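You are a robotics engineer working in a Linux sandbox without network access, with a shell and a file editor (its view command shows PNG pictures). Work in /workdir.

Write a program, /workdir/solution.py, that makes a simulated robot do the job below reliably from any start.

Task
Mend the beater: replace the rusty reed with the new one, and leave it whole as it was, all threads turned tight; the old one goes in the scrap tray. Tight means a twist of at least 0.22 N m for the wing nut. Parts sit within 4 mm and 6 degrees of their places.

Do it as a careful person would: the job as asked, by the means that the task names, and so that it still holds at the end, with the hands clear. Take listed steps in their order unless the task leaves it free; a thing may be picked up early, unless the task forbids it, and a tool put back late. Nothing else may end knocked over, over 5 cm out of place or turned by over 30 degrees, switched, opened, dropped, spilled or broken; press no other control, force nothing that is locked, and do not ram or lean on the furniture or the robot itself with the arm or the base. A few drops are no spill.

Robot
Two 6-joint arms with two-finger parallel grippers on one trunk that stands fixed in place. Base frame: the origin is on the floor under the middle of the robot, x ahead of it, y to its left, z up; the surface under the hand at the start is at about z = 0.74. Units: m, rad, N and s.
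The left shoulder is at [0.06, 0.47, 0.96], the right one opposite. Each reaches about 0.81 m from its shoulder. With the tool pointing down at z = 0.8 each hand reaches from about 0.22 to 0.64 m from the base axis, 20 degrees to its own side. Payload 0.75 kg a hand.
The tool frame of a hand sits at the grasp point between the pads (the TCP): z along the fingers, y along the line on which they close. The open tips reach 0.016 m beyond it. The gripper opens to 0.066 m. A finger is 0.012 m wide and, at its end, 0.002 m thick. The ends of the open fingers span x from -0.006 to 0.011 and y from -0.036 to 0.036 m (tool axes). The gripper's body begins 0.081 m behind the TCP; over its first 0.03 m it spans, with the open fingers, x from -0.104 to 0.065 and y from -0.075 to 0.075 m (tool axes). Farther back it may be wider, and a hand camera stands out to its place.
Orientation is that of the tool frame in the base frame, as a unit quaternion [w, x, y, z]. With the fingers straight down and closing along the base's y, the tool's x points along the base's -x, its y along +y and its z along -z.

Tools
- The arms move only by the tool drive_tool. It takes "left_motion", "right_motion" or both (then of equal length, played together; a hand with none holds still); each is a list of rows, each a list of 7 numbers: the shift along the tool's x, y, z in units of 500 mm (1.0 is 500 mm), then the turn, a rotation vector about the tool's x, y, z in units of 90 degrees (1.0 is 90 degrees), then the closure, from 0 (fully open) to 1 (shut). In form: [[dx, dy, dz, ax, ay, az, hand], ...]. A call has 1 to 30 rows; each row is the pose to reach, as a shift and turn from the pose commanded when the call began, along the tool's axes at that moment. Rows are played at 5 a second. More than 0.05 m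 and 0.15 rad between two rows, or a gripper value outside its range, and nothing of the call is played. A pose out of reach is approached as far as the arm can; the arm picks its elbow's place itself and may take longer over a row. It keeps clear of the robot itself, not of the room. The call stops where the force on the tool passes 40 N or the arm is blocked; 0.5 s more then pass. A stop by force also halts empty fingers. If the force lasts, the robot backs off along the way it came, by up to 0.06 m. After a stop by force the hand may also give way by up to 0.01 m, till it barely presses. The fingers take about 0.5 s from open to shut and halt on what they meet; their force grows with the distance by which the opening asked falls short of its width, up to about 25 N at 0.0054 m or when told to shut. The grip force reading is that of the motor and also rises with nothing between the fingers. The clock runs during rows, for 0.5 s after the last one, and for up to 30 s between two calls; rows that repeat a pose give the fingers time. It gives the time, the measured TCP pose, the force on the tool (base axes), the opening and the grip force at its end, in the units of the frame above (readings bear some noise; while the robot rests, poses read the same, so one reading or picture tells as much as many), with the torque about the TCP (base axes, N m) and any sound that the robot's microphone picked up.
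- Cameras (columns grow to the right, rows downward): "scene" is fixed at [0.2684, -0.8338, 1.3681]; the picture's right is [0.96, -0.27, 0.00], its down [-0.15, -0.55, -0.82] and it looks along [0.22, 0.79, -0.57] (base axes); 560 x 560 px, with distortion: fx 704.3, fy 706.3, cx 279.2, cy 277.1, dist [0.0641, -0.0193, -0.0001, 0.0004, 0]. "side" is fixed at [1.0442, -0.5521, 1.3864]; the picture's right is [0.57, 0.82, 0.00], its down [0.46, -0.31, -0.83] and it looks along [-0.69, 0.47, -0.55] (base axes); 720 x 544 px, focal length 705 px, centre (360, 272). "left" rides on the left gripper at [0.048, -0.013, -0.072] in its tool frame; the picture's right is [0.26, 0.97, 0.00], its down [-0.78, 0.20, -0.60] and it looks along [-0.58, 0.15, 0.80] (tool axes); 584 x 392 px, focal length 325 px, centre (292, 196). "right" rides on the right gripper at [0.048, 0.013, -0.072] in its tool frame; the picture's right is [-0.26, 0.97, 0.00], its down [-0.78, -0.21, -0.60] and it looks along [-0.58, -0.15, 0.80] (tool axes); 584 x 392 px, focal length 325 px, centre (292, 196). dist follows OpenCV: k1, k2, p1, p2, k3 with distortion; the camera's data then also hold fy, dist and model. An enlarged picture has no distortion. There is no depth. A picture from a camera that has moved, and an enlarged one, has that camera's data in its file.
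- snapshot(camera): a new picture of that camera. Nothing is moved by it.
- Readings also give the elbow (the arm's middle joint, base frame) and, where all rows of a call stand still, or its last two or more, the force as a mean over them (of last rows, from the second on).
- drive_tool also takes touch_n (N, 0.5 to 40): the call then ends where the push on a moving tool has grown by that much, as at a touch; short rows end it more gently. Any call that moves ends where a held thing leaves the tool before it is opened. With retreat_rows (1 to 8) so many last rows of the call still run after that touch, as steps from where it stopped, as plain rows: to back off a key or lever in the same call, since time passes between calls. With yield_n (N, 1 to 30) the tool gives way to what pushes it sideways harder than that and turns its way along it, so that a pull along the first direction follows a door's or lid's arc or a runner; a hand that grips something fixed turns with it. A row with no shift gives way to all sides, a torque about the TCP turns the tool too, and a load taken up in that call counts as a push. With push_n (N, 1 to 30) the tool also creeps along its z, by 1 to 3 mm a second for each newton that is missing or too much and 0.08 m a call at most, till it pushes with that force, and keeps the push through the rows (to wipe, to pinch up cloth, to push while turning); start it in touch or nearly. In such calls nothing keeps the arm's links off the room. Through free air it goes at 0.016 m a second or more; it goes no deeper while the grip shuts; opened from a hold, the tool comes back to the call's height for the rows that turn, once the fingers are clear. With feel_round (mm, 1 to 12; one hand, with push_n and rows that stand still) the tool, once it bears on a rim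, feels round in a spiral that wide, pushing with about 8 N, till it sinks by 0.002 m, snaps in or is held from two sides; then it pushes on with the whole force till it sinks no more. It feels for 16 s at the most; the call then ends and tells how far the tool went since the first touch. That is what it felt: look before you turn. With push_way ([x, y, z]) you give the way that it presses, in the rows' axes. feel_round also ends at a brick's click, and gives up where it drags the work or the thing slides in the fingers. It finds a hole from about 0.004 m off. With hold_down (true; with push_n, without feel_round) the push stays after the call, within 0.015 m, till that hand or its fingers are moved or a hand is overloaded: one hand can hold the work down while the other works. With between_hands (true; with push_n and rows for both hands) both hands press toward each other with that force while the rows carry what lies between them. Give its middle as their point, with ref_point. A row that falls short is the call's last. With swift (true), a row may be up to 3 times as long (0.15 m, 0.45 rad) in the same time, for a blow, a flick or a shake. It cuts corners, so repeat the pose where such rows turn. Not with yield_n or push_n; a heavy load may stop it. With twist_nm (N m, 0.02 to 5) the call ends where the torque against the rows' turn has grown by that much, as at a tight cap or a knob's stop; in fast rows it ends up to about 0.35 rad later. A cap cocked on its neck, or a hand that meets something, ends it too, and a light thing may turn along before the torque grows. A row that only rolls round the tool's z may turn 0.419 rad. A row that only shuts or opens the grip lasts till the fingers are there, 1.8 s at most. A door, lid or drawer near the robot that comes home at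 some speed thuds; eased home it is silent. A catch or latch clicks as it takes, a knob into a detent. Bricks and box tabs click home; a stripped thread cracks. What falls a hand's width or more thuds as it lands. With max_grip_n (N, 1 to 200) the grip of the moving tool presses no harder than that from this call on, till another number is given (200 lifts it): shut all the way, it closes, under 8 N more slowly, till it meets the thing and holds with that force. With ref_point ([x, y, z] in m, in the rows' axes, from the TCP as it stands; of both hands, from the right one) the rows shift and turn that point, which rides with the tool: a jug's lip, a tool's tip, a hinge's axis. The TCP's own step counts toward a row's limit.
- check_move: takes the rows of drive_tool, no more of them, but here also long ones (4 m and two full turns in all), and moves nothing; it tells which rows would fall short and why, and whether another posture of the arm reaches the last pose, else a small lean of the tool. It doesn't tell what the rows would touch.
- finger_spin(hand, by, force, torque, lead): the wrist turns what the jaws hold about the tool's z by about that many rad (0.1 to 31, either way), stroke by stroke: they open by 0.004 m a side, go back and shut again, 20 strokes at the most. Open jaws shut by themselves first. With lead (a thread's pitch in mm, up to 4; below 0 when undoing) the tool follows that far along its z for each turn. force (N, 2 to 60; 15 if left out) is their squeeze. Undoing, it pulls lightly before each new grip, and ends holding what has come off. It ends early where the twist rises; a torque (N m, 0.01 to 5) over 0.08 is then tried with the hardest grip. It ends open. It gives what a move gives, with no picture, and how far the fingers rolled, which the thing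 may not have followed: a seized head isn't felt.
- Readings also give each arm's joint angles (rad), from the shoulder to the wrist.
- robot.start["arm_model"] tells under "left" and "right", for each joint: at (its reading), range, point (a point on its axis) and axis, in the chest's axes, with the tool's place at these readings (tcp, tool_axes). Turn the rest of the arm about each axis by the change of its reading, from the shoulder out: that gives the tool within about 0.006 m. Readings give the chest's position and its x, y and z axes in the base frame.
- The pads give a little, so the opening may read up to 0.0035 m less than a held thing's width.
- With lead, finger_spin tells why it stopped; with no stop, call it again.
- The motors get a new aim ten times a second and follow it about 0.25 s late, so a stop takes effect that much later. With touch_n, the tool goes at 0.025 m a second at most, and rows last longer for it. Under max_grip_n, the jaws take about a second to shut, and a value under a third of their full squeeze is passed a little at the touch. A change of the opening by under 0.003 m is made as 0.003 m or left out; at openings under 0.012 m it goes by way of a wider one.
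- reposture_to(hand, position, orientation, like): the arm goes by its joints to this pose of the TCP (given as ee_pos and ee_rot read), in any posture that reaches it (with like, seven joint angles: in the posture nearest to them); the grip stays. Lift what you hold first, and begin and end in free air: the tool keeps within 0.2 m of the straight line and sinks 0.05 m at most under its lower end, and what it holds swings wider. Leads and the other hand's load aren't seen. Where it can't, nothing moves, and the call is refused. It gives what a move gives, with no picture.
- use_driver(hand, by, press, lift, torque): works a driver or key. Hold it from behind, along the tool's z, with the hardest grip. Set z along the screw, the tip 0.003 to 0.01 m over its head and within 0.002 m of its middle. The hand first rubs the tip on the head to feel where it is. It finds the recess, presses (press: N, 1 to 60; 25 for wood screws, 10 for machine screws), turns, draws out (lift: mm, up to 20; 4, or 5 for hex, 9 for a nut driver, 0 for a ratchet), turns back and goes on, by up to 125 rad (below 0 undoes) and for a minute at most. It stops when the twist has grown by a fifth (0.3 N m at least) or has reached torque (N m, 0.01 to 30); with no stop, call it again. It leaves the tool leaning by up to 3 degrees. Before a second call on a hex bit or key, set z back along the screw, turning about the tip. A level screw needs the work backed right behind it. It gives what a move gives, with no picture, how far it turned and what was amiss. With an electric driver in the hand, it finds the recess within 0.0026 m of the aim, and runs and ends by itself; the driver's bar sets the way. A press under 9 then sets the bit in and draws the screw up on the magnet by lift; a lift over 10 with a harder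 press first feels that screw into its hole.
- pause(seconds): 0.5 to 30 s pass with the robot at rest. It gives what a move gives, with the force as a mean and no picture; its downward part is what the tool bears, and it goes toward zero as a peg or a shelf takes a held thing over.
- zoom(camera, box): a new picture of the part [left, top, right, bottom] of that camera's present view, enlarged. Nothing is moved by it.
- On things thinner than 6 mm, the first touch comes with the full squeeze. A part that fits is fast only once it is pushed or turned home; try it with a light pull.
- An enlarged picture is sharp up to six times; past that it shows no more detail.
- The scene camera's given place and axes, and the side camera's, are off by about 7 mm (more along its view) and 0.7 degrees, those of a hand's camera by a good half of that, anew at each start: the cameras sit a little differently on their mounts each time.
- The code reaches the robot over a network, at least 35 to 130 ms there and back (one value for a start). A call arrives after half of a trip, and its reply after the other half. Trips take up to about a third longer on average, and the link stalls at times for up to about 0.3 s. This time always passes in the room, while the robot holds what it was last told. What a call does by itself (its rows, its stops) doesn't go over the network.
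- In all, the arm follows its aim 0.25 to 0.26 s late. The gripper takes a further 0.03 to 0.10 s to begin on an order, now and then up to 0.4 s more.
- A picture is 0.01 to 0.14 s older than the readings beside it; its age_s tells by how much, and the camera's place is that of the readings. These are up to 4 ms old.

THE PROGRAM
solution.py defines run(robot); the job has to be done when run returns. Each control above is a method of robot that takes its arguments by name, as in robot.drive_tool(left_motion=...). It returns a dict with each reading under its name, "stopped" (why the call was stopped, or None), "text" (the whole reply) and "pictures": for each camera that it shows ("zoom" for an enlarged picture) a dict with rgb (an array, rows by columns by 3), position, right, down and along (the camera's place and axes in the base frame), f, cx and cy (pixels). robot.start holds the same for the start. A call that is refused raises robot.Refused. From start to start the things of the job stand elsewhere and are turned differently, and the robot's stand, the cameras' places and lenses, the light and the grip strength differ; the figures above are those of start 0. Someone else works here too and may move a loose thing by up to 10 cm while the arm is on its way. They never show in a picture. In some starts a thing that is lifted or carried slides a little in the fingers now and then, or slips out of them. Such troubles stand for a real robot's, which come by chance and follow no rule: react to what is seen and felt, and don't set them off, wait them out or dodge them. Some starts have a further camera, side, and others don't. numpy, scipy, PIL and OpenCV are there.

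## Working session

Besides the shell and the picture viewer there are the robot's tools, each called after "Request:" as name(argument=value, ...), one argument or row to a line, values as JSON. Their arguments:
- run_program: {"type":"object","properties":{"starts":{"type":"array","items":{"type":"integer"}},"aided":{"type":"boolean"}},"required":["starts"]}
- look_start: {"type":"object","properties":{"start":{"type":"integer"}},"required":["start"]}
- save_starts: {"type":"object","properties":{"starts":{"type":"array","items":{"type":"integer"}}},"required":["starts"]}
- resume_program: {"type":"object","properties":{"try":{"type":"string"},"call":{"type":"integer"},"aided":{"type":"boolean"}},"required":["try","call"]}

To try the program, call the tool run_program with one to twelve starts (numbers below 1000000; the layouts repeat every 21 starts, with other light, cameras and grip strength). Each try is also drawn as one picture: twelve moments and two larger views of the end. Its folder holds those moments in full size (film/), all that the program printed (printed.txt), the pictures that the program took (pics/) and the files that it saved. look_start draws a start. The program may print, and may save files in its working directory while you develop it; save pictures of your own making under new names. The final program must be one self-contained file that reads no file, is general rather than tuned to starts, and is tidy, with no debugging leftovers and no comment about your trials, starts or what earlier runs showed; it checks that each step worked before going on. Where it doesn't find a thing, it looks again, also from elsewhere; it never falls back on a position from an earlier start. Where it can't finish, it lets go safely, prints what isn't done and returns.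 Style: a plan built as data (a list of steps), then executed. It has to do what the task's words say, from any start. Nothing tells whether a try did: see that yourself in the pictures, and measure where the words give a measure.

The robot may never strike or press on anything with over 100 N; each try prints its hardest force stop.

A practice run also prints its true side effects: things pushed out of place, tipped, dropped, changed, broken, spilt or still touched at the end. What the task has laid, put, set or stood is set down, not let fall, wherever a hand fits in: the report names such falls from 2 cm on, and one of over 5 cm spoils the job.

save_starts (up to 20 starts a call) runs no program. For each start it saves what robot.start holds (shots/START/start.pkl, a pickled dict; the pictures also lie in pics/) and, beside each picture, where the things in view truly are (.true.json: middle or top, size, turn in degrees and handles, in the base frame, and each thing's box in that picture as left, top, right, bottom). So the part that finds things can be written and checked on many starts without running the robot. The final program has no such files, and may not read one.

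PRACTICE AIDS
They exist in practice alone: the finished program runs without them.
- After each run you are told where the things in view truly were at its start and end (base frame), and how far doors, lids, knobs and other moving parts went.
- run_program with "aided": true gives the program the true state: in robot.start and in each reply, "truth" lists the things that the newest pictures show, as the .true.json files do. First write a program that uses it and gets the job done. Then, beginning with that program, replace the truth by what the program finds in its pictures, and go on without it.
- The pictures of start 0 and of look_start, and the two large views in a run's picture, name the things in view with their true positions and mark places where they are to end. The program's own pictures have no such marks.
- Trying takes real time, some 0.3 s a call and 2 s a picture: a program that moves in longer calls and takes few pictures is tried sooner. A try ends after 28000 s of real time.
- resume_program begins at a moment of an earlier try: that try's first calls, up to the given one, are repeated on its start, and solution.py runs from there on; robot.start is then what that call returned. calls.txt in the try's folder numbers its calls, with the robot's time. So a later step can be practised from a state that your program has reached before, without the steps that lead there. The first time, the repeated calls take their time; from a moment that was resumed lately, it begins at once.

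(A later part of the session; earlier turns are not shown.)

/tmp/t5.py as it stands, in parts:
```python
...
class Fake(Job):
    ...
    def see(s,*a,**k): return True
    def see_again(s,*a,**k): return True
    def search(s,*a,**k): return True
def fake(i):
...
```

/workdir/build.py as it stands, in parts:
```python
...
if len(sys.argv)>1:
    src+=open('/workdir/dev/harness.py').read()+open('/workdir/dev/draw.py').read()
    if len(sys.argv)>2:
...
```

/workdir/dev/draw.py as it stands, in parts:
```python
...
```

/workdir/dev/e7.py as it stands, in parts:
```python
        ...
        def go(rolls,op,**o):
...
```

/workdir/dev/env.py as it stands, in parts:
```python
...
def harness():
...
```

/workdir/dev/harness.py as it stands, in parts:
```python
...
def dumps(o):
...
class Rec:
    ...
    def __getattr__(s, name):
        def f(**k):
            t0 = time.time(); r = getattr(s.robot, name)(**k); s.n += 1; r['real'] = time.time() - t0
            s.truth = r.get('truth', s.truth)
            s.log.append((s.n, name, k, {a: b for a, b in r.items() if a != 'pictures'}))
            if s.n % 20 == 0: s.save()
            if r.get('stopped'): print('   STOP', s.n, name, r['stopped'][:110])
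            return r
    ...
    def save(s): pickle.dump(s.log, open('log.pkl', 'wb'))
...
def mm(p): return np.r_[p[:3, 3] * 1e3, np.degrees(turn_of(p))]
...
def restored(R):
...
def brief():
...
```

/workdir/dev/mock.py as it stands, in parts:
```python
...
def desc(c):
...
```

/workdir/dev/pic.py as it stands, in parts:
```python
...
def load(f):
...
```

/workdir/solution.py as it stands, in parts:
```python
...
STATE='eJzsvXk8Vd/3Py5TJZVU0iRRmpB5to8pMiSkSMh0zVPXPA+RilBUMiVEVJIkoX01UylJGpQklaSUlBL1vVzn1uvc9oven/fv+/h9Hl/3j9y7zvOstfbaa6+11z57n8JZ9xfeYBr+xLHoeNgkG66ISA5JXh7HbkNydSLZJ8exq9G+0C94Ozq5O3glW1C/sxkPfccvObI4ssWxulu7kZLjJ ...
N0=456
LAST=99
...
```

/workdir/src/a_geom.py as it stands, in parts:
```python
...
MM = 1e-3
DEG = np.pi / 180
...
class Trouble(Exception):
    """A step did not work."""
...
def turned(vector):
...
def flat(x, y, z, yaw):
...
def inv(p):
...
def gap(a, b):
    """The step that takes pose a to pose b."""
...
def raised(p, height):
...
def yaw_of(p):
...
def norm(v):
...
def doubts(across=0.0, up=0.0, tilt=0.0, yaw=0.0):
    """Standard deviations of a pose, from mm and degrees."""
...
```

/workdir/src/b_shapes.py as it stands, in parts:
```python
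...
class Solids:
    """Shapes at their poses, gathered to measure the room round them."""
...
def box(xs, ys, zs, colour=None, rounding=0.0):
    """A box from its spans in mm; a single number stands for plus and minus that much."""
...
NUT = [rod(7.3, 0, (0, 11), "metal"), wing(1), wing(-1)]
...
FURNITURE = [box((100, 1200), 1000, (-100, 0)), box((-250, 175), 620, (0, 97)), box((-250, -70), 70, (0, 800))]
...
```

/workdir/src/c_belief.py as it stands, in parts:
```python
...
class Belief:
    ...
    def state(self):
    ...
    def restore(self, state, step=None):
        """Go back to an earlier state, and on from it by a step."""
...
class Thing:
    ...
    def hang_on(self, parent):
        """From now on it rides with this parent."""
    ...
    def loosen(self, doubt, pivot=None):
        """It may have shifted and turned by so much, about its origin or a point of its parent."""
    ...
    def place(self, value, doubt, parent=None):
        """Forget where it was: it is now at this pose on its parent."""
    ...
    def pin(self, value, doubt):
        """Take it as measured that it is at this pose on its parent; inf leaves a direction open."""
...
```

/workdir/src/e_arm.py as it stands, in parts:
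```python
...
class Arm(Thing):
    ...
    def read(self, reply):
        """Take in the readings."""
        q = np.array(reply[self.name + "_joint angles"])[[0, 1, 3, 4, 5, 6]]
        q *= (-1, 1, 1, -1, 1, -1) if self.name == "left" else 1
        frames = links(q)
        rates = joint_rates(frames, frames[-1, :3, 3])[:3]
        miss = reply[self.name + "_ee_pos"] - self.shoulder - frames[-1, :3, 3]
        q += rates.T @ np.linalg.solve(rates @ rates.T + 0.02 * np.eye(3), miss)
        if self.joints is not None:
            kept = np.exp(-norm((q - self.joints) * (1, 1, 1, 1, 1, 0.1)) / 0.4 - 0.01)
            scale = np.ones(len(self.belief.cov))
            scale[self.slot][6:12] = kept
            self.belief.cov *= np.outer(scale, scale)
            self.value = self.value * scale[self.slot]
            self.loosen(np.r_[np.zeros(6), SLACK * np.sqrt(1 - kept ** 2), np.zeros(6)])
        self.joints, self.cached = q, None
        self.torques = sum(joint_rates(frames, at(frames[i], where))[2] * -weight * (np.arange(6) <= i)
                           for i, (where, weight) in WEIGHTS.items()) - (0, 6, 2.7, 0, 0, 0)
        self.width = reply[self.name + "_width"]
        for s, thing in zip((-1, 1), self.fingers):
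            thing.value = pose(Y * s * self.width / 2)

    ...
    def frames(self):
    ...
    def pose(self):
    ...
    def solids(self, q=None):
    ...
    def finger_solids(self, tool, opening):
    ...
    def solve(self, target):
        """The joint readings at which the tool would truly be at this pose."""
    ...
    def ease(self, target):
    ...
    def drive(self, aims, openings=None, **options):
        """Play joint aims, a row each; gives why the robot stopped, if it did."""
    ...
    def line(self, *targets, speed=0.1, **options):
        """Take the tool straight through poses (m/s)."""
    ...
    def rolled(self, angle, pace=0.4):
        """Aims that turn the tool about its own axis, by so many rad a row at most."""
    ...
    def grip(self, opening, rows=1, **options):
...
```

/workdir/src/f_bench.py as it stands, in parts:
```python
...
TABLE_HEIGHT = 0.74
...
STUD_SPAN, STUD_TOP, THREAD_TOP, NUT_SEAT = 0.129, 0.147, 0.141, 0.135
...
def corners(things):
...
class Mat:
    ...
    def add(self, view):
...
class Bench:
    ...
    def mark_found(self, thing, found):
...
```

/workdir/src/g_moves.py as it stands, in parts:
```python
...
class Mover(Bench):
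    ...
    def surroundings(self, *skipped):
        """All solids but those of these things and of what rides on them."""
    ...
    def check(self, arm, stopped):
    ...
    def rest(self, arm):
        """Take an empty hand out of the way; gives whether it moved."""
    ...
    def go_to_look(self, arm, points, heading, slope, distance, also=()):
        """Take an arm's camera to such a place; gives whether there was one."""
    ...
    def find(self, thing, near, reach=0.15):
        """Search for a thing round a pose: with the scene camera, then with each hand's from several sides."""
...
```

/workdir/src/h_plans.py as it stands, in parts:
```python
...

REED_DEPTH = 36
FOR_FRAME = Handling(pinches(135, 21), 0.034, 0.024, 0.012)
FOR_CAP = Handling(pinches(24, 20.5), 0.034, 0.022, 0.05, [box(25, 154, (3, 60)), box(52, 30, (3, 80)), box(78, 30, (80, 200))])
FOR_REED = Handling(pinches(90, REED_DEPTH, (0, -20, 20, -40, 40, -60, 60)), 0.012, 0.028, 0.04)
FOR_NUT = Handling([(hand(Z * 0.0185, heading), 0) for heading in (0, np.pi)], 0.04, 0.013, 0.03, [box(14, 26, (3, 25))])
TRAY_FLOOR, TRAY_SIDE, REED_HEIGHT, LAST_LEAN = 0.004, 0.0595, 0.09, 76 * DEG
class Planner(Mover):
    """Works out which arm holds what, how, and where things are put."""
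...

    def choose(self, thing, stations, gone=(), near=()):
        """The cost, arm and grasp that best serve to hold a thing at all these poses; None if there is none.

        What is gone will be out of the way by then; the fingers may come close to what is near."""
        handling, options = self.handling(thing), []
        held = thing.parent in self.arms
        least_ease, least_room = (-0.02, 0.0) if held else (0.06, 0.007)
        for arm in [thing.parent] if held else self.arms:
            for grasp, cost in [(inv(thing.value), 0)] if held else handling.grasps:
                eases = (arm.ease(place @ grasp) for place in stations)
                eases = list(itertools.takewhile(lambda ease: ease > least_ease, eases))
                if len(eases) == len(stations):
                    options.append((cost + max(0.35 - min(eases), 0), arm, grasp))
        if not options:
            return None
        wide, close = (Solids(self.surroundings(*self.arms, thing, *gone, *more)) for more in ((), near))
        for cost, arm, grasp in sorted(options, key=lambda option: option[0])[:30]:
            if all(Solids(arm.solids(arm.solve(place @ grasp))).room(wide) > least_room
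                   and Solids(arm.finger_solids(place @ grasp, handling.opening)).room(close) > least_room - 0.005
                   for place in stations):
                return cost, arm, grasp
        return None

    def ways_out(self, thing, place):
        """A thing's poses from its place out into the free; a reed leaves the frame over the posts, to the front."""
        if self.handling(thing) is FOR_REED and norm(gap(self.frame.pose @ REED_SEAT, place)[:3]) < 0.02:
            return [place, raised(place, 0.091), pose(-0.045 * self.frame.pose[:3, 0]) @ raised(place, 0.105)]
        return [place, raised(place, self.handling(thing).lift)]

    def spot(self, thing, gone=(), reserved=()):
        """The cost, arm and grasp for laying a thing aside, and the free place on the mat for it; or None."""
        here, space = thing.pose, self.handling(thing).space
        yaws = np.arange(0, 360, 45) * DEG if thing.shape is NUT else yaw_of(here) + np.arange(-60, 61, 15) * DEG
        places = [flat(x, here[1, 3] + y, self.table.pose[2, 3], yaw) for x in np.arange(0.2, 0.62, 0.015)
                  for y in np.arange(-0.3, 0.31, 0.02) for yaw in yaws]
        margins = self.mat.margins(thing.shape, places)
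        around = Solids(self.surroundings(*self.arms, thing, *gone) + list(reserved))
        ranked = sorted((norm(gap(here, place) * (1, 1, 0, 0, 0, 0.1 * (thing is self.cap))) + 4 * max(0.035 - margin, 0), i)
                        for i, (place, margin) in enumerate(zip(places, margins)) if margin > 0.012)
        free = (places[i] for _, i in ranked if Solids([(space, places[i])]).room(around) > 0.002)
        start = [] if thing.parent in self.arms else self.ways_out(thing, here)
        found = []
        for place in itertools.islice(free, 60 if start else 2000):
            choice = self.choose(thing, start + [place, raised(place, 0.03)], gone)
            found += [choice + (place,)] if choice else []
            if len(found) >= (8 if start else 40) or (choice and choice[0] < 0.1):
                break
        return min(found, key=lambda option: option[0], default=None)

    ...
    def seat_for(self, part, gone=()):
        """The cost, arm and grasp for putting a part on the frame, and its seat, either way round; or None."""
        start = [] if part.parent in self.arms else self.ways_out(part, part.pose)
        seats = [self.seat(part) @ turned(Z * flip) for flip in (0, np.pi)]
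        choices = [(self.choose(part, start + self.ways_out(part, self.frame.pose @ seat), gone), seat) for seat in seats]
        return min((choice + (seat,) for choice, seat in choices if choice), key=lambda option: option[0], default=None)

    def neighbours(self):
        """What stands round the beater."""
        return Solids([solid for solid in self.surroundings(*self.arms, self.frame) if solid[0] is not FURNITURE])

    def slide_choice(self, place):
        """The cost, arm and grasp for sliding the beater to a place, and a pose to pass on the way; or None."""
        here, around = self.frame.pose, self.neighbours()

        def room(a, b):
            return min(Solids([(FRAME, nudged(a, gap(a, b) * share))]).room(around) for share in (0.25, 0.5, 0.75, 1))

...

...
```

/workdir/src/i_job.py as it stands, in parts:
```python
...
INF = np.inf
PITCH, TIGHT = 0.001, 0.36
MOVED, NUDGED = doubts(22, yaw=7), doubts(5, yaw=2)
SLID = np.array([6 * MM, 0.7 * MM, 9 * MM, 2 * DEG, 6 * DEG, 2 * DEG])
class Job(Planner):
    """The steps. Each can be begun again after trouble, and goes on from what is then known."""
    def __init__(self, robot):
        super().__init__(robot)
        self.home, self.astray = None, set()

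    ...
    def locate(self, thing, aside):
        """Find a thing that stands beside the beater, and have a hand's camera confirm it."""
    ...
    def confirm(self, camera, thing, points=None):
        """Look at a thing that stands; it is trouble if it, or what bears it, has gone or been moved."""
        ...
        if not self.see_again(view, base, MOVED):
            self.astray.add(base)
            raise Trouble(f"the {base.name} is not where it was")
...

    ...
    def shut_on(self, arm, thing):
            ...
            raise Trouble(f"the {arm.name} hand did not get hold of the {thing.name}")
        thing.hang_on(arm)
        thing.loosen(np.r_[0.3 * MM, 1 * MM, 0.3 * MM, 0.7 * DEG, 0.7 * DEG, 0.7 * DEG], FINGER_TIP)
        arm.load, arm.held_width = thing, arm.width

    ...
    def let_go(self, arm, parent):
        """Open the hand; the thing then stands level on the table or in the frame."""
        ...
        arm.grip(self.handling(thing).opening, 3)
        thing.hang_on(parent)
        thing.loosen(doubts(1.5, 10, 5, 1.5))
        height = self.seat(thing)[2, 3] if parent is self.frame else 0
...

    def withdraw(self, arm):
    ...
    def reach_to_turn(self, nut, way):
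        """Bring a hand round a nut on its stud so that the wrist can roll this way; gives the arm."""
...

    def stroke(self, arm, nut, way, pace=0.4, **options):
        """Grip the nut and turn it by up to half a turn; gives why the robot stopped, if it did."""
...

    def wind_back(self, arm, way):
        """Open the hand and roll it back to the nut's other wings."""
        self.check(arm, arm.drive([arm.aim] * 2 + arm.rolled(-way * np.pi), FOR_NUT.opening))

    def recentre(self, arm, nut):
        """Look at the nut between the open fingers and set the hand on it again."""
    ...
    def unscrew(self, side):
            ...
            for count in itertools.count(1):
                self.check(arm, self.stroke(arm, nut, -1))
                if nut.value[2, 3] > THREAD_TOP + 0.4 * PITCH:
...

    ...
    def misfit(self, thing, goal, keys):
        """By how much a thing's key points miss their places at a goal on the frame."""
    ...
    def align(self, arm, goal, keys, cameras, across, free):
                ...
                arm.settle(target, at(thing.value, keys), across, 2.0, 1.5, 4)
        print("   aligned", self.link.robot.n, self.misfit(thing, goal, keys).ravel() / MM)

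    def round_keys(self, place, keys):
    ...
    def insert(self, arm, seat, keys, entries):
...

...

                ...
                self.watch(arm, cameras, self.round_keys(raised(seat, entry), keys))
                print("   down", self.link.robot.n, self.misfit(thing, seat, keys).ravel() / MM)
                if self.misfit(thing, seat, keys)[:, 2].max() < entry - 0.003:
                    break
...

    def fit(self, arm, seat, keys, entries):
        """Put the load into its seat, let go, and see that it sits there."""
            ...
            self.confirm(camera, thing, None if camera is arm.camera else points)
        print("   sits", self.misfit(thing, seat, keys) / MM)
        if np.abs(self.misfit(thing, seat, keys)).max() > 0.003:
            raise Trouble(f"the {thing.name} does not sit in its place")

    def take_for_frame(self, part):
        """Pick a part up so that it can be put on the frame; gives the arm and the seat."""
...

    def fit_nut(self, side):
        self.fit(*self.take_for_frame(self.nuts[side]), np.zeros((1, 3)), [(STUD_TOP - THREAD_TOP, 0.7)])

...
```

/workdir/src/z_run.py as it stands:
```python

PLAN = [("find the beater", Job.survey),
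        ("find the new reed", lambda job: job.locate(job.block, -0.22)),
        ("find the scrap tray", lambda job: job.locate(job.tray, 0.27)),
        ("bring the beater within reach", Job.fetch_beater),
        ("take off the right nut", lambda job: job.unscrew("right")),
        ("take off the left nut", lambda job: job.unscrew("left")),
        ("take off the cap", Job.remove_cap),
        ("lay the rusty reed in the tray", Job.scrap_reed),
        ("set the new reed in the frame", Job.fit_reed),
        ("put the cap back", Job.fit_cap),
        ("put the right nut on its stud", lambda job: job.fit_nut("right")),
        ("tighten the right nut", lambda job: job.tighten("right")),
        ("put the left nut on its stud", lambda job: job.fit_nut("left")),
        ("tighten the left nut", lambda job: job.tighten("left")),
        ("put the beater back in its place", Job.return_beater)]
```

```bash
cd /workdir; python - <<'E'
import pickle,glob,numpy as np,collections
for d in sorted(glob.glob('runs/*')):
  try:
    L=pickle.load(open(d+'/log.pkl','rb'))
    g=max([max(r.get('left_gripper_force',0),r.get('right_gripper_force',0)) for n,t,k,r in L])
    c=collections.Counter(); m=collections.Counter()
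    for n,t,k,r in L: c[t]+=r.get('real',0); m[t]+=1
    cl=[r['clock'] for n,t,k,r in L if 'clock' in r]
    print(d[5:],g,{k[:5]:(m[k],round(v)) for k,v in c.items()},round(cl[-1]-cl[0]))
  except Exception as e: pass
E
python - <<'E'
import pickle
L=pickle.load(open('/workdir/runs/019_start6/log.pkl','rb')); r=L[-1][3]; print({k:v for k,v in r.items() if k not in('truth',)})
E
```

```text
006_start18 32.9 {'repos': (2, 0), 'drive': (107, 0), 'snaps': (24, 0), 'zoom': (1, 0)} 176
007_start18 30.4 {'snaps': (10, 13), 'drive': (40, 128)} 104
008_start1 0.2 {'repos': (2, 2), 'drive': (20, 82), 'snaps': (15, 28)} 98
008_start10 0.2 {'repos': (2, 2), 'drive': (16, 71), 'snaps': (8, 12)} 79
008_start19 0.2 {'repos': (2, 2), 'drive': (22, 98), 'snaps': (16, 29)} 112
008_start6 0.2 {'repos': (2, 2), 'drive': (21, 90), 'snaps': (15, 28)} 104
009_start1 28.2 {'repos': (2, 2), 'drive': (36, 165), 'snaps': (19, 37)} 181
009_start10 28.8 {'repos': (2, 2), 'drive': (32, 146), 'snaps': (18, 38)} 150
009_start19 29.0 {'repos': (2, 2), 'drive': (35, 145), 'snaps': (18, 37)} 152
009_start6 27.6 {'repos': (2, 2), 'drive': (60, 272), 'snaps': (26, 53)} 239
010_start1 33.3 {'repos': (2, 2), 'drive': (155, 570), 'snaps': (56, 89)} 494
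010_start19 33.2 {'repos': (2, 2), 'drive': (138, 508), 'snaps': (44, 67)} 420
010_start6 33.3 {'repos': (2, 2), 'drive': (164, 557), 'snaps': (52, 82)} 464
012_start6 28.7 {'drive': (6, 15), 'snaps': (4, 5)} 15
013_start6 33.4 {'drive': (13, 33), 'snaps': (5, 7)} 27
014_start6 33.7 {'drive': (177, 413), 'snaps': (42, 58), 'zoom': (32, 94)} 335
015_start19 0.2 {'repos': (2, 2), 'drive': (42, 95)} 101
015_start6 0.3 {'repos': (2, 2), 'drive': (42, 95)} 104
016_start6 33.1 {'drive': (65, 330), 'snaps': (18, 23), 'zoom': (6, 25)} 221
018_start6 33.4 {'drive': (24, 106), 'snaps': (10, 14), 'zoom': (4, 20)} 74
019_start6 33.6 {'drive': (79, 398), 'snaps': (16, 22), 'zoom': (4, 19)} 231
{'stopped': None, 'text': "clock: 1016.9\nleft_ee_pos: [0.2945, 0.3856, 1.1028]\nleft_ee_rot: [0.072, 0.459, 0.885, -0.015]\nleft_force: [0.1, 0.4, 0.2]\nleft_torque: [0.01, 0.0, 0.01]\nleft_width: 0.0556\nleft_gripper_force: 0.0\nleft_joint angles: [0.302, -0.443, 0.0, 1.868, 0.054, 1.581, -0.651]\nleft_elbow: [-0.0119, 0.4921, 1.257]\nright_ee_pos: [0.4011, -0.0894, 0.8975]\nright_ee_rot: [0.031, 0.365, 0.93, 0.018]\nright_force: [-0.6, -0.1, 0.8]\nright_torque: [-0.19, -0.05, 0.49]\nright_width: 0.039\nright_gripper_force: 33.6\nright_joint angles: [0.857, 0.571, 0.0, 1.281, -0.047, 1.236, 1.62]\nright_elbow: [0.1989, -0.3089, 1.1802]\nright joints allow a turn about the tool's z of: [1.396, -4.712]\nchest position: [0.0001, 0.0, 0.96]\nchest axes: [[1.0, 0.0, 0.0], [0.0, 1.0, 0.0], [0.0, 0.0, 1.0]]", 'clock': 1016.9, 'left_ee_pos': [0.2945, 0.3856, 1.1028], 'left_ee_rot': [0.072, 0.459, 0.885, -0.015], 'left_force': [0.1, 0.4, 0.2], 'left_torque': [0.01, 0.0, 0.01], 'left_width': 0.0556, 'left_gripper_force': 0.0, 'left_joint angles': [0.302, -0.443, 0.0, 1.868, 0.054, 1.581, -0.651], 'left_elbow':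 [-0.0119, 0.4921, 1.257], 'right_ee_pos': [0.4011, -0.0894, 0.8975], 'right_ee_rot': [0.031, 0.365, 0.93, 0.018], 'right_force': [-0.6, -0.1, 0.8], 'right_torque': [-0.19, -0.05, 0.49], 'right_width': 0.039, 'right_gripper_force': 33.6, 'right_joint angles': [0.857, 0.571, 0.0, 1.281, -0.047, 1.236, 1.62], 'right_elbow': [0.1989, -0.3089, 1.1802], "right joints allow a turn about the tool's z of": [1.396, -4.712], 'chest position': [0.0001, 0.0, 0.96], 'chest axes': [[1.0, 0.0, 0.0], [0.0, 1.0, 0.0], [0.0, 0.0, 1.0]], 'real': 2.4201927185058594}
```

```bash
cd /workdir; python - <<'E'
import re
p='src/e_arm.py'; s=open(p).read()
s=s.replace('''        self.width = reply[self.name + "_width"]
''','''        self.width, self.twist = reply[self.name + "_width"], -frames[-1, :3, 2] @ reply[self.name + "_torque"]
''')
open(p,'w').write(s)
p='src/i_job.py'; s=open(p).read()
s=s.replace("PITCH, TIGHT = 0.001, 0.36\n","PITCH = 0.001\nSNUG, ENOUGH, TIGHT = 0.13, 0.3, 0.36       # N m as read, with up to 0.06 of the wrist's own friction\n")
s=s.replace("self.home, self.astray = None, set()","self.home, self.astray, self.origins = None, [], {}")
s=s.replace("self.astray.add(","self.astray.append(")
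s=s.replace('''        thing.hang_on(arm)
        thing.loosen(np.r_''','''        self.origins[thing] = thing.parent, thing.value
        thing.hang_on(arm)
        thing.loosen(np.r_''')
s=s.replace('''        print("   aligned", self.link.robot.n, self.misfit(thing, goal, keys).ravel() / MM)\n''','')
s=s.replace('''                print("   down", self.link.robot.n, self.misfit(thing, seat, keys).ravel() / MM)\n''','')
s=s.replace('''        print("   sits", self.misfit(thing, seat, keys) / MM)\n''','')
# stroke
a=s.index('    def stroke('); b=s.index('    def wind_back(')
s=s[:a]+'''    def stroke(self, arm, nut, angle, pace=0.4, wait=3, **options):
        """Grip the nut and turn it; gives why the robot stopped, if it did."""
        start = arm.joints[5]
        stopped = arm.drive([arm.aim] * wait + arm.rolled(angle, pace), FOR_NUT.width - 0.009, **options)
        angle = arm.joints[5] - start
        height = max(nut.value[2, 3] - angle / (2 * np.pi) * PITCH, NUT_SEAT - 0.3 * PITCH)
        nut.value = raised(nut.value, height - nut.value[2, 3]) @ turned(-Z * angle)
        return stopped

    def half_turn(self, arm, nut, way, pace=0.4, **options):
        stopped = self.stroke(arm, nut, way * min(np.pi, 2.0 - way * arm.joints[5]), pace, **options)
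        if arm.width < FOR_NUT.width - 0.006:
            raise Trouble(f"the fingers slipped off the {nut.name}")
        return stopped

'''+s[b:]
s=s.replace("self.check(arm, self.stroke(arm, nut, -1))","self.check(arm, self.half_turn(arm, nut, -1))")
s=s.replace('''        self.check(arm, arm.drive([arm.aim] * 2 + arm.rolled(-way * np.pi), FOR_NUT.opening))
''','''        back = np.pi * (way * arm.joints[5] > np.pi - 2.8)
        self.check(arm, arm.drive([arm.aim] * 2 + arm.rolled(-way * back), FOR_NUT.opening))
''')
a=s.index('    def fit_nut(')
s=s[:a]+'''    def screw_on(self, side):
        nut = self.nuts[side]
        if nut.parent is not self.frame or norm(gap(nut.value, self.seat(nut))[:3]) > 0.0075 or nut.value[2, 3] > 0.144:
            self.fit(*self.take_for_frame(nut), np.zeros((1, 3)), [(STUD_TOP - THREAD_TOP, 0.7)])
            nut.pin(flat(*self.seat(nut)[:3, 3], yaw_of(nut.value)), doubts(0.1, 0.1, 0.2, INF))
        arm = self.reach_to_turn(nut, 1)
        for count in range(1, 20):
            near = nut.value[2, 3] < NUT_SEAT + 1.2 * PITCH
            stopped = self.half_turn(arm, nut, 1, 0.125 if near else 0.4, twist_nm=SNUG if near else 1.5 * SNUG)
            if (stopped or arm.twist > SNUG) and self.tighten(arm, nut):
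                break
            self.wind_back(arm, 1)
            if count % 3 == 1 or stopped:
                self.recentre(arm, nut)
        else:
            raise Trouble(f"the {nut.name} does not get tight")
        self.stroke(arm, nut, -0.04, wait=0)
        arm.grip(FOR_NUT.opening, 3)
        self.withdraw(arm)
        nut.loosen(doubts(0, 2, 0, 8))
        self.confirm(arm.camera, nut)
        if nut.value[2, 3] > NUT_SEAT + 0.0025:
            raise Trouble(f"the {nut.name} is not down on the cap")

    def tighten(self, arm, nut):
        """Turn the nut on in small steps, reading the twist after each; gives whether it got tight."""
        twists = [0.0]
        while min(twists[-2:]) < ENOUGH or twists[-1] < TIGHT:
            if arm.joints[5] > 2.8 or (len(twists) > 4 and max(twists) < SNUG):
                return False
            if self.stroke(arm, nut, 0.06, 0.03, wait=0) or arm.width < FOR_NUT.width - 0.006:
                if max(twists) < ENOUGH:
                    raise Trouble(f"the fingers slipped off the {nut.name}")
                break
            twists.append(arm.twist)
        return True

    # ---- trouble

    def back_off(self, arm):
        """Take a hand up and away from whatever it was at; a load that it has lost is to be looked for."""
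        thing = arm.load
        if thing is self.frame:
            self.let_go(arm, self.table)
            self.astray.append(thing)
        elif thing and arm.width < arm.held_width - 0.004:
            arm.load = None
            thing.hang_on(self.table)
            self.astray.append(thing)
        if not arm.load:
            if arm.opening < arm.width + 0.001:
                arm.grip(min(max(arm.width + 0.025, 0.04), 0.056), 3)
            if arm.pose[2, 3] < TABLE_HEIGHT + 0.2:
                self.withdraw(arm)
            return
        seat = self.frame.pose @ self.seat(thing)
        low = seat if norm(gap(thing.pose, seat)[:2]) < 0.02 else flat(*thing.pose[:2, 3], TABLE_HEIGHT + 0.01, 0)
        rise = self.ways_out(thing, low)[1][2, 3] - thing.pose[2, 3]
        if rise > 0:
            self.check(arm, arm.line(raised(arm.pose, rise), speed=0.03))

    def shows_at(self, thing, parent, value):
        """Whether a part that has gone astray is at this place."""
        before = self.belief.state(), thing.parent
        thing.place(value, doubts(2, 2, 2, 20 if thing.shape is NUT else 2), parent)
        self.mark_found(thing, True)
        arm = min(self.arms, key=lambda arm: norm(arm.shoulder - thing.pose[:3, 3]) + bool(arm.load))
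        points = corners([thing])
        for heading in (-40, -90):
            if self.go_to_look(arm, points, heading * DEG * arm.sign, 50 * DEG, 0.3):
                view = self.view(arm.camera, points)
                if parent is not self.table:
                    self.see_again(view, parent, NUDGED)
                if self.see(view, [thing], need=0.75):
                    return True
        thing.parent = before[1]
        self.belief.restore(before[0])
        self.mark_found(thing, False)
        return False

    def recover(self):
        """Get the hands clear, and find what is not where it was."""
        for arm in self.arms:
            self.back_off(arm)
        while self.astray:
            thing = self.astray[0]
            near = flat(*thing.pose[:2, 3], TABLE_HEIGHT, yaw_of(thing.pose))
            parent, value = self.origins.get(thing, (self.table, None))
            if parent is self.table or not self.shows_at(thing, parent, value):
                self.mark_found(thing, False)
                self.find(thing, near)
            self.astray = [other for other in self.astray if other is not thing]

    def clear_hands(self):
        for arm in self.arms:
            self.rest(arm)
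'''
s=s.replace('''        thing.hang_on(parent)
        thing.loosen(doubts(1.5, 10''','''        del self.origins[thing]
        thing.hang_on(parent)
        thing.loosen(doubts(1.5, 10''')
open(p,'w').write(s)
open('src/z_run.py','w').write('''

PLAN = [("find the beater", Job.survey),
        ("find the new reed", lambda job: job.locate(job.block, -0.22)),
        ("find the scrap tray", lambda job: job.locate(job.tray, 0.27)),
        ("bring the beater within reach", Job.fetch_beater),
        ("take off the right nut", lambda job: job.unscrew("right")),
        ("take off the left nut", lambda job: job.unscrew("left")),
        ("take off the cap", Job.remove_cap),
        ("lay the rusty reed in the tray", Job.scrap_reed),
        ("set the new reed in the frame", Job.fit_reed),
        ("put the cap back", Job.fit_cap),
        ("screw the right nut on tight", lambda job: job.screw_on("right")),
        ("screw the left nut on tight", lambda job: job.screw_on("left")),
        ("put the beater back in its place", Job.return_beater),
        ("take the hands clear", Job.clear_hands)]
TRIES = 5


def carry_out(robot, job, words, step):
    """Try a step until it has worked; gives whether it did."""
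    for attempt in range(TRIES):
        try:
            if attempt:
                job.recover()
            step(job)
            return True
        except (Trouble, robot.Refused) as trouble:
            print(f"Trying to {words}: {trouble}.")
    return False


def run(robot):
    job = Job(robot)
    for number, (words, step) in enumerate(PLAN):
        if not carry_out(robot, job, words, step):
            print("Not done: " + "; ".join(words for words, _ in PLAN[number:]) + ".")
            return
    print("The beater is mended.")
''')
open('dev/go.py','w').write('''def note(*a): open('trace.txt','a').write(' '.join(map(str,a))+'\\n')
def _wrap(cls,name,after):
    f=getattr(cls,name)
    def g(s,*a,**k):
        r=f(s,*a,**k); note(s.link.robot.n,name,after(s,r,*a,**k)); return r
    setattr(cls,name,g)
_wrap(Job,'align',lambda s,r,arm,goal,keys,*a:s.misfit(arm.load,goal,keys).ravel()/MM)
_wrap(Job,'stroke',lambda s,r,arm,nut,*a,**k:f'z{nut.value[2,3]/MM:.2f} j{arm.joints[5]:.2f} T{arm.twist:.2f} w{arm.width} {"STOP" if r else ""}')
_wrap(Job,'shut_on',lambda s,r,arm,thing:f'{arm.name} {thing.name} w{arm.width}')
_wrap(Job,'see_load',lambda s,r,arm,view:f'{r} w{arm.width} {mm(arm.load.value)}')
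_rec=Job.recover
def _recover(s):
    open(f'stateR_{s.link.robot.n}.pkl','wb').write(dumps(s)); _rec(s)
Job.recover=_recover
_init=Trouble.__init__
def _tinit(s,*a):
    _init(s,*a); note(_R[0].n,'TROUBLE',a,'>'.join(f.name for f in traceback.extract_stack()[-6:-1]))
Trouble.__init__=_tinit
_R=[None]
def run(robot):
    R=_R[0]=Rec(robot,N0); first=0
    if STATE:
        job=restored(R); first=job.step
    else: job=Job(R)
    try:
        if STATE and getattr(job,'busy',False): job.recover()
        for i,(words,step) in enumerate(PLAN):
            if i<first or i>=LAST: continue
            job.step=i; job.busy=False; open(f'state{i}_{R.n}.pkl','wb').write(dumps(job)); job.busy=True
            note(f'[{i}] {words} call {R.n} t {job.link.reply["clock"]:.0f}')
            if not carry_out(R,job,words,step): print('FAILED',i); break
        else: print('DONE')
        job.step=i+1; job.busy=False; open(f'stateE_{R.n}.pkl','wb').write(dumps(job)); note('end',R.n,job.link.reply['clock'])
    except Exception: print(brief()); note(traceback.format_exc()); open(f'stateX_{R.n}.pkl','wb').write(dumps(job))
    finally: R.save()
''')
p='dev/harness.py'; s=open(p).read()
s=s.replace("if r.get('stopped'): print('   STOP', s.n, name, r['stopped'][:110])","if r.get('stopped') or r.get('heard'): open('trace.txt', 'a').write(f\"{s.n} STOP {name} {(r['stopped'] or '')[:90]} {r.get('heard') or ''}\\n\")")
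open(p,'w').write(s)
E
cat /tmp/t5.py; python build.py go.py
```

```text
# whole plan on an ideal kinematic robot, vision replaced
exec(open('/workdir/dev/mock.py').read())
class Fake(Job):
    def view(s,c,points=None): s.pics+=1; return s.lenses[c]
    def see(s,*a,**k): return True
    def see_again(s,*a,**k): return True
    def search(s,*a,**k): return True
def fake(i):
    b=setup(i,Fake); b.pics=0; b.rows=0; b.calls=0; b.mat.add=lambda v:None
    def call(tool,**k): return {'stopped':None}
    b.link.call=call
    for a in b.arms:
        def drive(aims,openings=None,a=a,**o):
            op=np.broadcast_to(a.opening if openings is None else openings,len(aims)); b.rows+=len(aims); b.calls+=1
            a.aim=aims[-1]; a.opening=float(op[-1]); a.joints=a.aim+DROOP-DRAG*a.way; a.cached=None
            a.width=max(a.opening,0.011) if a.opening<.01 else a.opening+.008 if abs(a.opening-.025)<1e-4 or abs(a.opening-.031)<1e-4 else a.opening
            for s,t in zip((-1,1),a.fingers): t.value=pose(Y*s*a.width/2)
        a.drive=drive
    return b
for i in [int(a) for a in sys.argv[1:]] or range(21):
    b=fake(i); out=[]; t0=time.time()
    try:
        for w,step in PLAN: step(b); out.append(round(b.rows*.2+b.calls*.6))
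    except Trouble as e: out+=[w,str(e)]
    print(i,out,'pics',b.pics,'nuts',[(n.pose[:2,3]*1e3).round().tolist() for n in b.nuts.values()],f'{time.time()-t0:.0f}s',flush=True)
1958 lines
```

```bash
cd /workdir; export OMP_NUM_THREADS=1 OPENBLAS_NUM_THREADS=1; python - <<'E'
s=open('/tmp/t5.py').read()
s=s.replace("            a.width=max(a.opening,0.011) if a.opening<.01 else a.opening+.008 if abs(a.opening-.025)<1e-4 or abs(a.opening-.031)<1e-4 else a.opening\n",
"            a.width=0.007 if a.opening<.01 else .033 if abs(a.opening-.022)<1e-4 else .039 if abs(a.opening-.031)<1e-4 or abs(a.opening-.028)<1e-4 else a.opening\n            near=min(b.nuts.values(),key=lambda n:norm(n.pose[:3,3]-a.pose[:3,3])); a.twist=.4*(near.value[2,3]<NUT_SEAT and a.width==.039)\n")
open('/tmp/t5.py','w').write(s)
E
(timeout 550 python /tmp/t5.py 0 2 9 > /tmp/o1 2>&1 &  timeout 550 python /tmp/t5.py 3 14 7 > /tmp/o2 2>&1; wait); cat /tmp/o1 /tmp/o2
```

```text
0 [38, 48, 58, 77, 171, 267, 291, 325, 371, 414, 'screw the right nut on tight', 'no arm can take the right nut to the frame'] pics 81 nuts [[335.0, 97.0], [425.0, -297.0]] 5s
2 [45, 54, 66, 84, 178, 278, 304, 338, 382, 424, 'screw the right nut on tight', 'no arm can take the right nut to the frame'] pics 82 nuts [[275.0, 82.0], [275.0, -212.0]] 6s
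9 [46, 54, 62, 79, 176, 271, 297, 332, 379, 417, 559, 'screw the left nut on tight', 'no arm can take the left nut to the frame'] pics 104 nuts [[245.0, 56.0], [394.0, -246.0]] 6s
3 [45, 55, 67, 85, 177, 278, 299, 330, 379, 414, 'screw the right nut on tight', 'no arm can take the right nut to the frame'] pics 82 nuts [[305.0, 234.0], [455.0, -104.0]] 7s
14 [34, 44, 53, 73, 163, 250, 273, 318, 365, 397, 531, 661, 684, 687] pics 128 nuts [[560.0, -26.0], [560.0, -284.0]] 6s
7 [47, 55, 68, 68, 159, 260, 282, 312, 352, 392, 520, 'screw the left nut on tight', 'no arm can take the left nut to the frame'] pics 100 nuts [[455.0, 234.0], [410.0, -84.0]] 4s
```

```bash
cd /workdir; export OMP_NUM_THREADS=1 OPENBLAS_NUM_THREADS=1; python - <<'E'
p='src/h_plans.py'; s=open(p).read()
s=s.replace("seats = [self.seat(part) @ turned(Z * flip) for flip in (0, np.pi)]","seats = [self.seat(part) @ turned(Z * yaw * DEG) for yaw in range(0, 360, 30 if part.shape is NUT else 180)]")
s=s.replace("and its seat, either way round; or None","and its seat, any way round; or None")
open(p,'w').write(s)
E
(timeout 550 python /tmp/t5.py 0 1 2 3 4 5 6 7 8 9 10 > /tmp/o1 2>&1 &  timeout 550 python /tmp/t5.py 11 12 13 14 15 16 17 18 19 20 > /tmp/o2 2>&1; wait); cat /tmp/o1 /tmp/o2 | sed 's/\[[0-9, ]*, \([0-9]*, [0-9]*\)/[\1/'
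```

```text
0 [414, 'screw the right nut on tight', 'no arm can take the right nut to the frame'] pics 81 nuts [[335.0, 97.0], [425.0, -297.0]] 6s
1 [545, 'screw the left nut on tight', 'no arm can take the left nut to the frame'] pics 104 nuts [[320.0, 157.0], [328.0, -157.0]] 6s
2 [424, 'screw the right nut on tight', 'no arm can take the right nut to the frame'] pics 82 nuts [[275.0, 82.0], [275.0, -212.0]] 6s
3 [414, 'screw the right nut on tight', 'no arm can take the right nut to the frame'] pics 82 nuts [[305.0, 234.0], [455.0, -104.0]] 7s
4 [546, 'screw the left nut on tight', 'no arm can take the left nut to the frame'] pics 104 nuts [[455.0, 109.0], [360.0, -169.0]] 8s
5 [418, 'screw the right nut on tight', 'no arm can take the right nut to the frame'] pics 82 nuts [[410.0, 204.0], [455.0, -94.0]] 7s
6 [519, 'screw the left nut on tight', 'no arm can take the left nut to the frame'] pics 100 nuts [[365.0, 234.0], [410.0, -84.0]] 4s
7 [520, 'screw the left nut on tight', 'no arm can take the left nut to the frame'] pics 100 nuts [[455.0, 234.0], [410.0, -84.0]] 4s
8 [411, 'screw the right nut on tight', 'no arm can take the right nut to the frame'] pics 82 nuts [[305.0, 219.0], [455.0, -99.0]] 8s
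9 [559, 'screw the left nut on tight', 'no arm can take the left nut to the frame'] pics 104 nuts [[245.0, 56.0], [394.0, -246.0]] 7s
10 [419, 'screw the right nut on tight', 'no arm can take the right nut to the frame'] pics 82 nuts [[275.0, 37.0], [245.0, -157.0]] 7s
11 [398, 'screw the right nut on tight', 'no arm can take the right nut to the frame'] pics 82 nuts [[455.0, 119.0], [410.0, -199.0]] 8s
12 [408, 'screw the right nut on tight', 'no arm can take the right nut to the frame'] pics 82 nuts [[320.0, 234.0], [275.0, -84.0]] 7s
13 [426, 'screw the right nut on tight', 'no arm can take the right nut to the frame'] pics 82 nuts [[305.0, 111.0], [290.0, -211.0]] 6s
14 [684, 687] pics 128 nuts [[560.0, -26.0], [560.0, -284.0]] 6s
15 [551, 'screw the left nut on tight', 'no arm can take the left nut to the frame'] pics 104 nuts [[410.0, 204.0], [360.0, -114.0]] 7s
16 [409, 'screw the right nut on tight', 'no arm can take the right nut to the frame'] pics 81 nuts [[275.0, 87.0], [485.0, -167.0]] 7s
17 [412, 'screw the right nut on tight', 'no arm can take the right nut to the frame'] pics 82 nuts [[320.0, 144.0], [425.0, -234.0]] 7s
18 [522, 'screw the left nut on tight', 'no arm can take the left nut to the frame'] pics 100 nuts [[455.0, 184.0], [410.0, -134.0]] 4s
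19 [402, 'screw the right nut on tight', 'no arm can take the right nut to the frame'] pics 82 nuts [[470.0, 119.0], [470.0, -139.0]] 8s
20 [545, 'screw the left nut on tight', 'no arm can take the left nut to the frame'] pics 104 nuts [[305.0, 164.0], [360.0, -154.0]] 8s
```

```bash
cd /workdir; export OMP_NUM_THREADS=1 OPENBLAS_NUM_THREADS=1; cat > /tmp/t6.py <<'E'
exec(open('/tmp/t5.py').read().split('for i in [int')[0])
b=fake(6)
try:
    for w,step in PLAN: step(b)
except Trouble as e: print(e)
n=b.nuts['left']; print(mm(n.pose),mm(b.table.pose))
for arm in b.arms:
  for g,_ in FOR_NUT.grasps:
    wide=Solids(b.surroundings(*b.arms,n))
    print(arm.name,[(round(arm.ease(p@g),2),round(Solids(arm.solids(arm.solve(p@g))).room(wide)*1e3),round(Solids(arm.finger_solids(p@g,.053)).room(wide)*1e3,1)) for p in b.ways_out(n,n.pose)+b.ways_out(n,b.frame.pose@b.seat(n))])
E
python /tmp/t6.py
```

```text
no arm can take the left nut to the frame
[365.09 234.02 740.     0.    -0.     0.  ] [  0.   0. 740.   0.   0.   0.]
left [(np.float64(0.37), 3, np.float64(-1.8)), (np.float64(0.45), 3, np.float64(3.9)), (np.float64(0.74), 40, np.float64(9.1)), (np.float64(0.77), 40, np.float64(27.1))]
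left [(np.float64(0.37), 3, np.float64(-1.8)), (np.float64(0.44), 3, np.float64(1.9)), (np.float64(0.48), 40, np.float64(9.1)), (np.float64(0.48), 40, np.float64(27.1))]
right [(np.float64(-0.35), -13, np.float64(-1.8)), (np.float64(-0.35), -12, np.float64(3.9)), (np.float64(-0.35), 40, np.float64(9.1)), (np.float64(-0.35), 40, np.float64(27.1))]
right [(np.float64(-0.35), 21, np.float64(-1.8)), (np.float64(-0.35), 24, np.float64(1.9)), (np.float64(-0.35), 40, np.float64(9.1)), (np.float64(-0.35), 40, np.float64(27.1))]
```

```bash
cd /workdir; export OMP_NUM_THREADS=1 OPENBLAS_NUM_THREADS=1; python - <<'E'
p='src/h_plans.py'; s=open(p).read()
a=s.index('    def choose('); b=s.index('    def ways_out(')
s=s[:a]+'''    def choose(self, thing, stations, gone=(), near=()):
        """The cost, arm and grasp that best serve to hold a thing at all these poses; None if there is none.

        What is gone will be out of the way by then; the fingers may come close to what is near.
        A cost of CRAMPED or more means that there is next to no room or reach to spare."""
        handling, options = self.handling(thing), []
        held = thing.parent in self.arms
        for arm in [thing.parent] if held else self.arms:
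            for grasp, cost in [(inv(thing.value), 0)] if held else handling.grasps:
                eases = (arm.ease(place @ grasp) for place in stations)
                eases = list(itertools.takewhile(lambda ease: ease > -0.02, eases))
                if len(eases) == len(stations):
                    options.append((cost + max(0.35 - min(eases), 0) + CRAMPED * (min(eases) < 0.06), arm, grasp))
        if not options:
            return None
        wide, close = (Solids(self.surroundings(*self.arms, thing, *gone, *more)) for more in ((), near))
        found = []
        for cost, arm, grasp in sorted(options, key=lambda option: option[0])[:30]:
            rooms = (min(Solids(arm.solids(arm.solve(place @ grasp))).room(wide),
                         Solids(arm.finger_solids(place @ grasp, handling.opening)).room(close) + 0.005)
                     for place in stations)
            rooms = list(itertools.takewhile(lambda room: room > 0.002 * (not held), rooms))
            if len(rooms) == len(stations):
                found.append((cost + CRAMPED * (min(rooms) < 0.007), arm, grasp))
                if min(rooms) >= 0.007:
                    break
        return min(found, key=lambda option: option[0], default=None)

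'''+s[b:]
s=s.replace("REED_DEPTH = 36\n","REED_DEPTH, CRAMPED = 36, 2.0\n")
s=s.replace("[box(14, 26, (3, 25))])","[box(20, 46, (3, 40))])")
s=s.replace("if len(found) >= (8 if start else 40) or (choice and choice[0] < 0.1):","if sum(option[0] < CRAMPED for option in found) >= (8 if start else 40) or (choice and choice[0] < 0.1):")
open(p,'w').write(s)
s=open('/tmp/t5.py').read()
s=s.replace("def fake(i):","_ch=Planner.choose\ndef fake(i):").replace("    def search(s,*a,**k): return True\n","    def search(s,*a,**k): return True\n    def seat_for(s,*a,**k):\n        c=Job.seat_for(s,*a,**k)\n        if not k and len(a)==1: s.costs.append(c and round(c[0],1))\n        return c\n    costs=[]\n").replace("b=fake(i); out","b=fake(i); b.costs=[]; out").replace("print(i,out,","print(i,out[-2:],[c and float(c) for c in b.costs[::2]],")
open('/tmp/t5.py','w').write(s)
E
(timeout 550 python /tmp/t5.py 0 1 2 3 4 5 6 7 8 9 10 > /tmp/o1 2>&1 &  timeout 550 python /tmp/t5.py 11 12 13 14 15 16 17 18 19 20 > /tmp/o2 2>&1; wait); cat /tmp/o1 /tmp/o2
```

```text
0 ['screw the right nut on tight', 'no arm can take the right nut to the frame'] [np.float64(0.0), np.float64(0.0), None] pics 81 nuts [[320.0, 97.0], [425.0, -297.0]] 8s
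1 [708, 710] [np.float64(0.0), 0.1, np.float64(0.0), np.float64(0.0)] pics 130 nuts [[510.0, 24.0], [510.0, -234.0]] 8s
2 ['screw the left nut on tight', 'no arm can take the left nut to the frame'] [np.float64(0.0), 0.1, 2.0, None] pics 104 nuts [[275.0, 82.0], [372.0, -232.0]] 9s
3 ['screw the left nut on tight', 'no arm can take the left nut to the frame'] [0.1, np.float64(0.0), 2.1, None] pics 104 nuts [[455.0, 174.0], [360.0, -84.0]] 11s
4 ['screw the left nut on tight', 'no arm can take the left nut to the frame'] [np.float64(0.0), np.float64(0.0), np.float64(0.0), None] pics 104 nuts [[455.0, 129.0], [360.0, -169.0]] 10s
5 ['screw the right nut on tight', 'no arm can take the right nut to the frame'] [np.float64(0.0), np.float64(0.0), None] pics 82 nuts [[425.0, 204.0], [455.0, -94.0]] 10s
6 [660, 666] [0.1, np.float64(0.0), np.float64(0.0), 2.0] pics 122 nuts [[410.0, 174.0], [410.0, -84.0]] 6s
7 [665, 671] [0.2, np.float64(0.0), np.float64(0.0), 2.0] pics 122 nuts [[410.0, 174.0], [410.0, -84.0]] 5s
8 ['screw the left nut on tight', 'no arm can take the left nut to the frame'] [0.1, np.float64(0.0), np.float64(0.0), None] pics 104 nuts [[455.0, 159.0], [360.0, -99.0]] 10s
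9 [715, 718] [np.float64(0.0), 0.1, 0.2, 2.0] pics 129 nuts [[460.0, -26.0], [460.0, -284.0]] 8s
10 [726, 729] [np.float64(0.0), 0.1, 2.0, 2.0] pics 130 nuts [[460.0, 24.0], [460.0, -234.0]] 9s
11 [705, 708] [np.float64(0.0), np.float64(0.0), np.float64(0.0), np.float64(0.0)] pics 130 nuts [[460.0, 74.0], [460.0, -184.0]] 11s
12 [712, 715] [0.1, 0.1, 2.0, 2.0] pics 130 nuts [[460.0, 174.0], [460.0, -84.0]] 11s
13 [737, 740] [np.float64(0.0), 0.1, 2.0, 2.0] pics 129 nuts [[460.0, 24.0], [460.0, -234.0]] 10s
14 [685, 688] [np.float64(0.0), np.float64(0.0), np.float64(0.0), 0.1] pics 128 nuts [[560.0, -26.0], [560.0, -284.0]] 8s
15 [708, 711] [np.float64(0.0), np.float64(0.0), 2.1, np.float64(0.0)] pics 130 nuts [[460.0, 174.0], [460.0, -84.0]] 11s
16 [721, 724] [np.float64(0.0), np.float64(0.0), 2.0, 2.0] pics 129 nuts [[460.0, 74.0], [460.0, -184.0]] 10s
17 ['screw the right nut on tight', 'no arm can take the right nut to the frame'] [np.float64(0.0), 0.1, None] pics 82 nuts [[305.0, 144.0], [275.0, -154.0]] 9s
18 [667, 673] [0.1, 0.1, 2.0, 2.0] pics 122 nuts [[410.0, 124.0], [410.0, -134.0]] 5s
19 [706, 709] [np.float64(0.0), np.float64(0.0), 2.0, 0.1] pics 130 nuts [[460.0, 74.0], [460.0, -184.0]] 9s
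20 [709, 711] [np.float64(0.0), np.float64(0.0), np.float64(0.0), np.float64(0.0)] pics 130 nuts [[460.0, 74.0], [460.0, -184.0]] 9s
```

```bash
cd /workdir; export OMP_NUM_THREADS=1 OPENBLAS_NUM_THREADS=1; cat > /tmp/t6.py <<'E'
exec(open('/tmp/t5.py').read().split('for i in [int')[0])
b=fake(0)
_l=Job.lay
def lay(s,arm,place):
    print('lay',arm.load.name,mm(place),mm(arm.load.value),desc(s.choose(arm.load,[place,raised(place,.03)]))); t=arm.load; _l(s,arm,place); print('   ',mm(t.pose))
Job.lay=lay
try:
    for w,step in PLAN: step(b)
except Trouble as e: print(e)
n=b.nuts['right']; print(mm(n.pose),mm(b.frame.pose),mm(b.block.pose))
for arm in b.arms[1:]:
  for g,_ in FOR_NUT.grasps:
    wide=Solids(b.surroundings(*b.arms,n))
    print(arm.name,np.array([(round(arm.ease(p@g),2),round(Solids(arm.solids(arm.solve(p@g))).room(wide)*1e3),round(Solids(arm.finger_solids(p@g,.053)).room(wide)*1e3,1)) for p in b.ways_out(n,n.pose)+b.ways_out(n,b.frame.pose@b.seat(n))]).tolist())
E
python /tmp/t6.py
```

```text
lay right nut [ 425.   -297.04  740.     -0.     -0.    -90.  ] [  0.     0.    16.61 180.     0.    -0.  ] 2.00 r lean0 off0
    [ 425.08 -297.05  740.     -0.     -0.    -90.  ]
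lay left nut [320.    97.02 740.     0.     0.    45.  ] [  0.   0.  17. 180.   0.  -0.] 2.00 l lean-0 off0
    [319.99  97.   740.    -0.     0.    45.  ]
lay cap [ 455.   -110.02  740.      0.      0.     10.  ] [   4.54    0.     19.84  120.95 -120.95  -12.71] 0.01 r lean-12 off-0
    [ 455.39 -109.9   740.     -0.      0.     10.03]
no arm can take the right nut to the frame
[ 425.09 -297.04  740.     -0.     -0.    -90.  ] [ 349.99 -110.02  740.     -0.      0.     10.  ] [ 488. -389.  740.    0.    0.   81.]
right [[0.42, -1.0, 3.1], [0.49, -1.0, 14.6], [0.79, 40.0, 9.1], [0.88, 40.0, 27.1]]
right [[0.42, 1.0, 3.1], [0.49, 1.0, 16.6], [0.24, 40.0, 9.1], [0.24, 40.0, 27.1]]
```

```bash
cd /workdir; export OMP_NUM_THREADS=1 OPENBLAS_NUM_THREADS=1; python - <<'E'
p='src/h_plans.py'; s=open(p).read()
s=s.replace("""        wide, close = (Solids(self.surroundings(*self.arms, thing, *gone, *more)) for more in ((), near))
""","""        wide = Solids(self.surroundings(*self.arms, thing, *gone))
        close = self.neighbours(thing, *gone, *near)
""")
s=s.replace('''    def neighbours(self):
        """What stands round the beater."""
        return Solids([solid for solid in self.surroundings(*self.arms, self.frame) if solid[0] is not FURNITURE])

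''','')
s=s.replace('''    def choose(self''','''    def neighbours(self, *things):
        """What stands on the table besides these things."""
        return Solids([solid for solid in self.surroundings(*self.arms, *things) if solid[0] is not FURNITURE])

    def choose(self''')
s=s.replace("self.neighbours()","self.neighbours(self.frame)")
open(p,'w').write(s)
E
sed -i 's/\[c and float(c) for c in b.costs\[::2\]\]/[str(c) for c in b.costs[::2]]/' /tmp/t5.py
(timeout 550 python /tmp/t5.py 0 1 2 3 4 5 6 7 8 9 10 > /tmp/o1 2>&1 &  timeout 550 python /tmp/t5.py 11 12 13 14 15 16 17 18 19 20 > /tmp/o2 2>&1; wait); cat /tmp/o1 /tmp/o2 | sed 's/nuts.*//' | tr -d "'" | paste - - -; python build.py go.py
```

```text
0 [707, 709] [0.0, 0.0, 0.0, 0.0] pics 128 	1 [702, 705] [0.0, 0.1, 0.0, 0.0] pics 130 	2 [723, 726] [0.0, 0.1, 0.1, 0.0] pics 129 
3 [716, 719] [0.1, 0.0, 0.1, 0.1] pics 130 	4 [714, 717] [0.0, 0.0, 0.0, 0.1] pics 130 	5 [715, 718] [0.0, 0.0, 0.1, 0.0] pics 130 
6 [662, 668] [0.1, 0.0, 0.0, 0.0] pics 122 	7 [671, 677] [0.2, 0.0, 0.0, 0.1] pics 122 	8 [710, 713] [0.1, 0.0, 0.1, 0.0] pics 130 
9 [723, 726] [0.0, 0.1, 0.0, 0.1] pics 129 	10 [716, 719] [0.0, 0.1, 0.0, 0.0] pics 130 	11 [705, 708] [0.0, 0.0, 0.0, 0.0] pics 130 
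12 [707, 710] [0.1, 0.1, 0.0, 0.1] pics 130 	13 [734, 737] [0.0, 0.1, 0.1, 0.0] pics 129 	14 [685, 688] [0.0, 0.0, 0.0, 0.1] pics 128 
15 [710, 713] [0.0, 0.0, 0.1, 0.0] pics 130 	16 [718, 721] [0.0, 0.0, 0.1, 0.0] pics 129 	17 [722, 725] [0.0, 0.1, 0.0, 0.0] pics 130 
18 [668, 674] [0.1, 0.1, 2.0, 0.0] pics 122 	19 [708, 711] [0.0, 0.0, 0.1, 0.1] pics 130 	20 [719, 722] [0.0, 0.0, 0.0, 0.0] pics 130 
1964 lines
```

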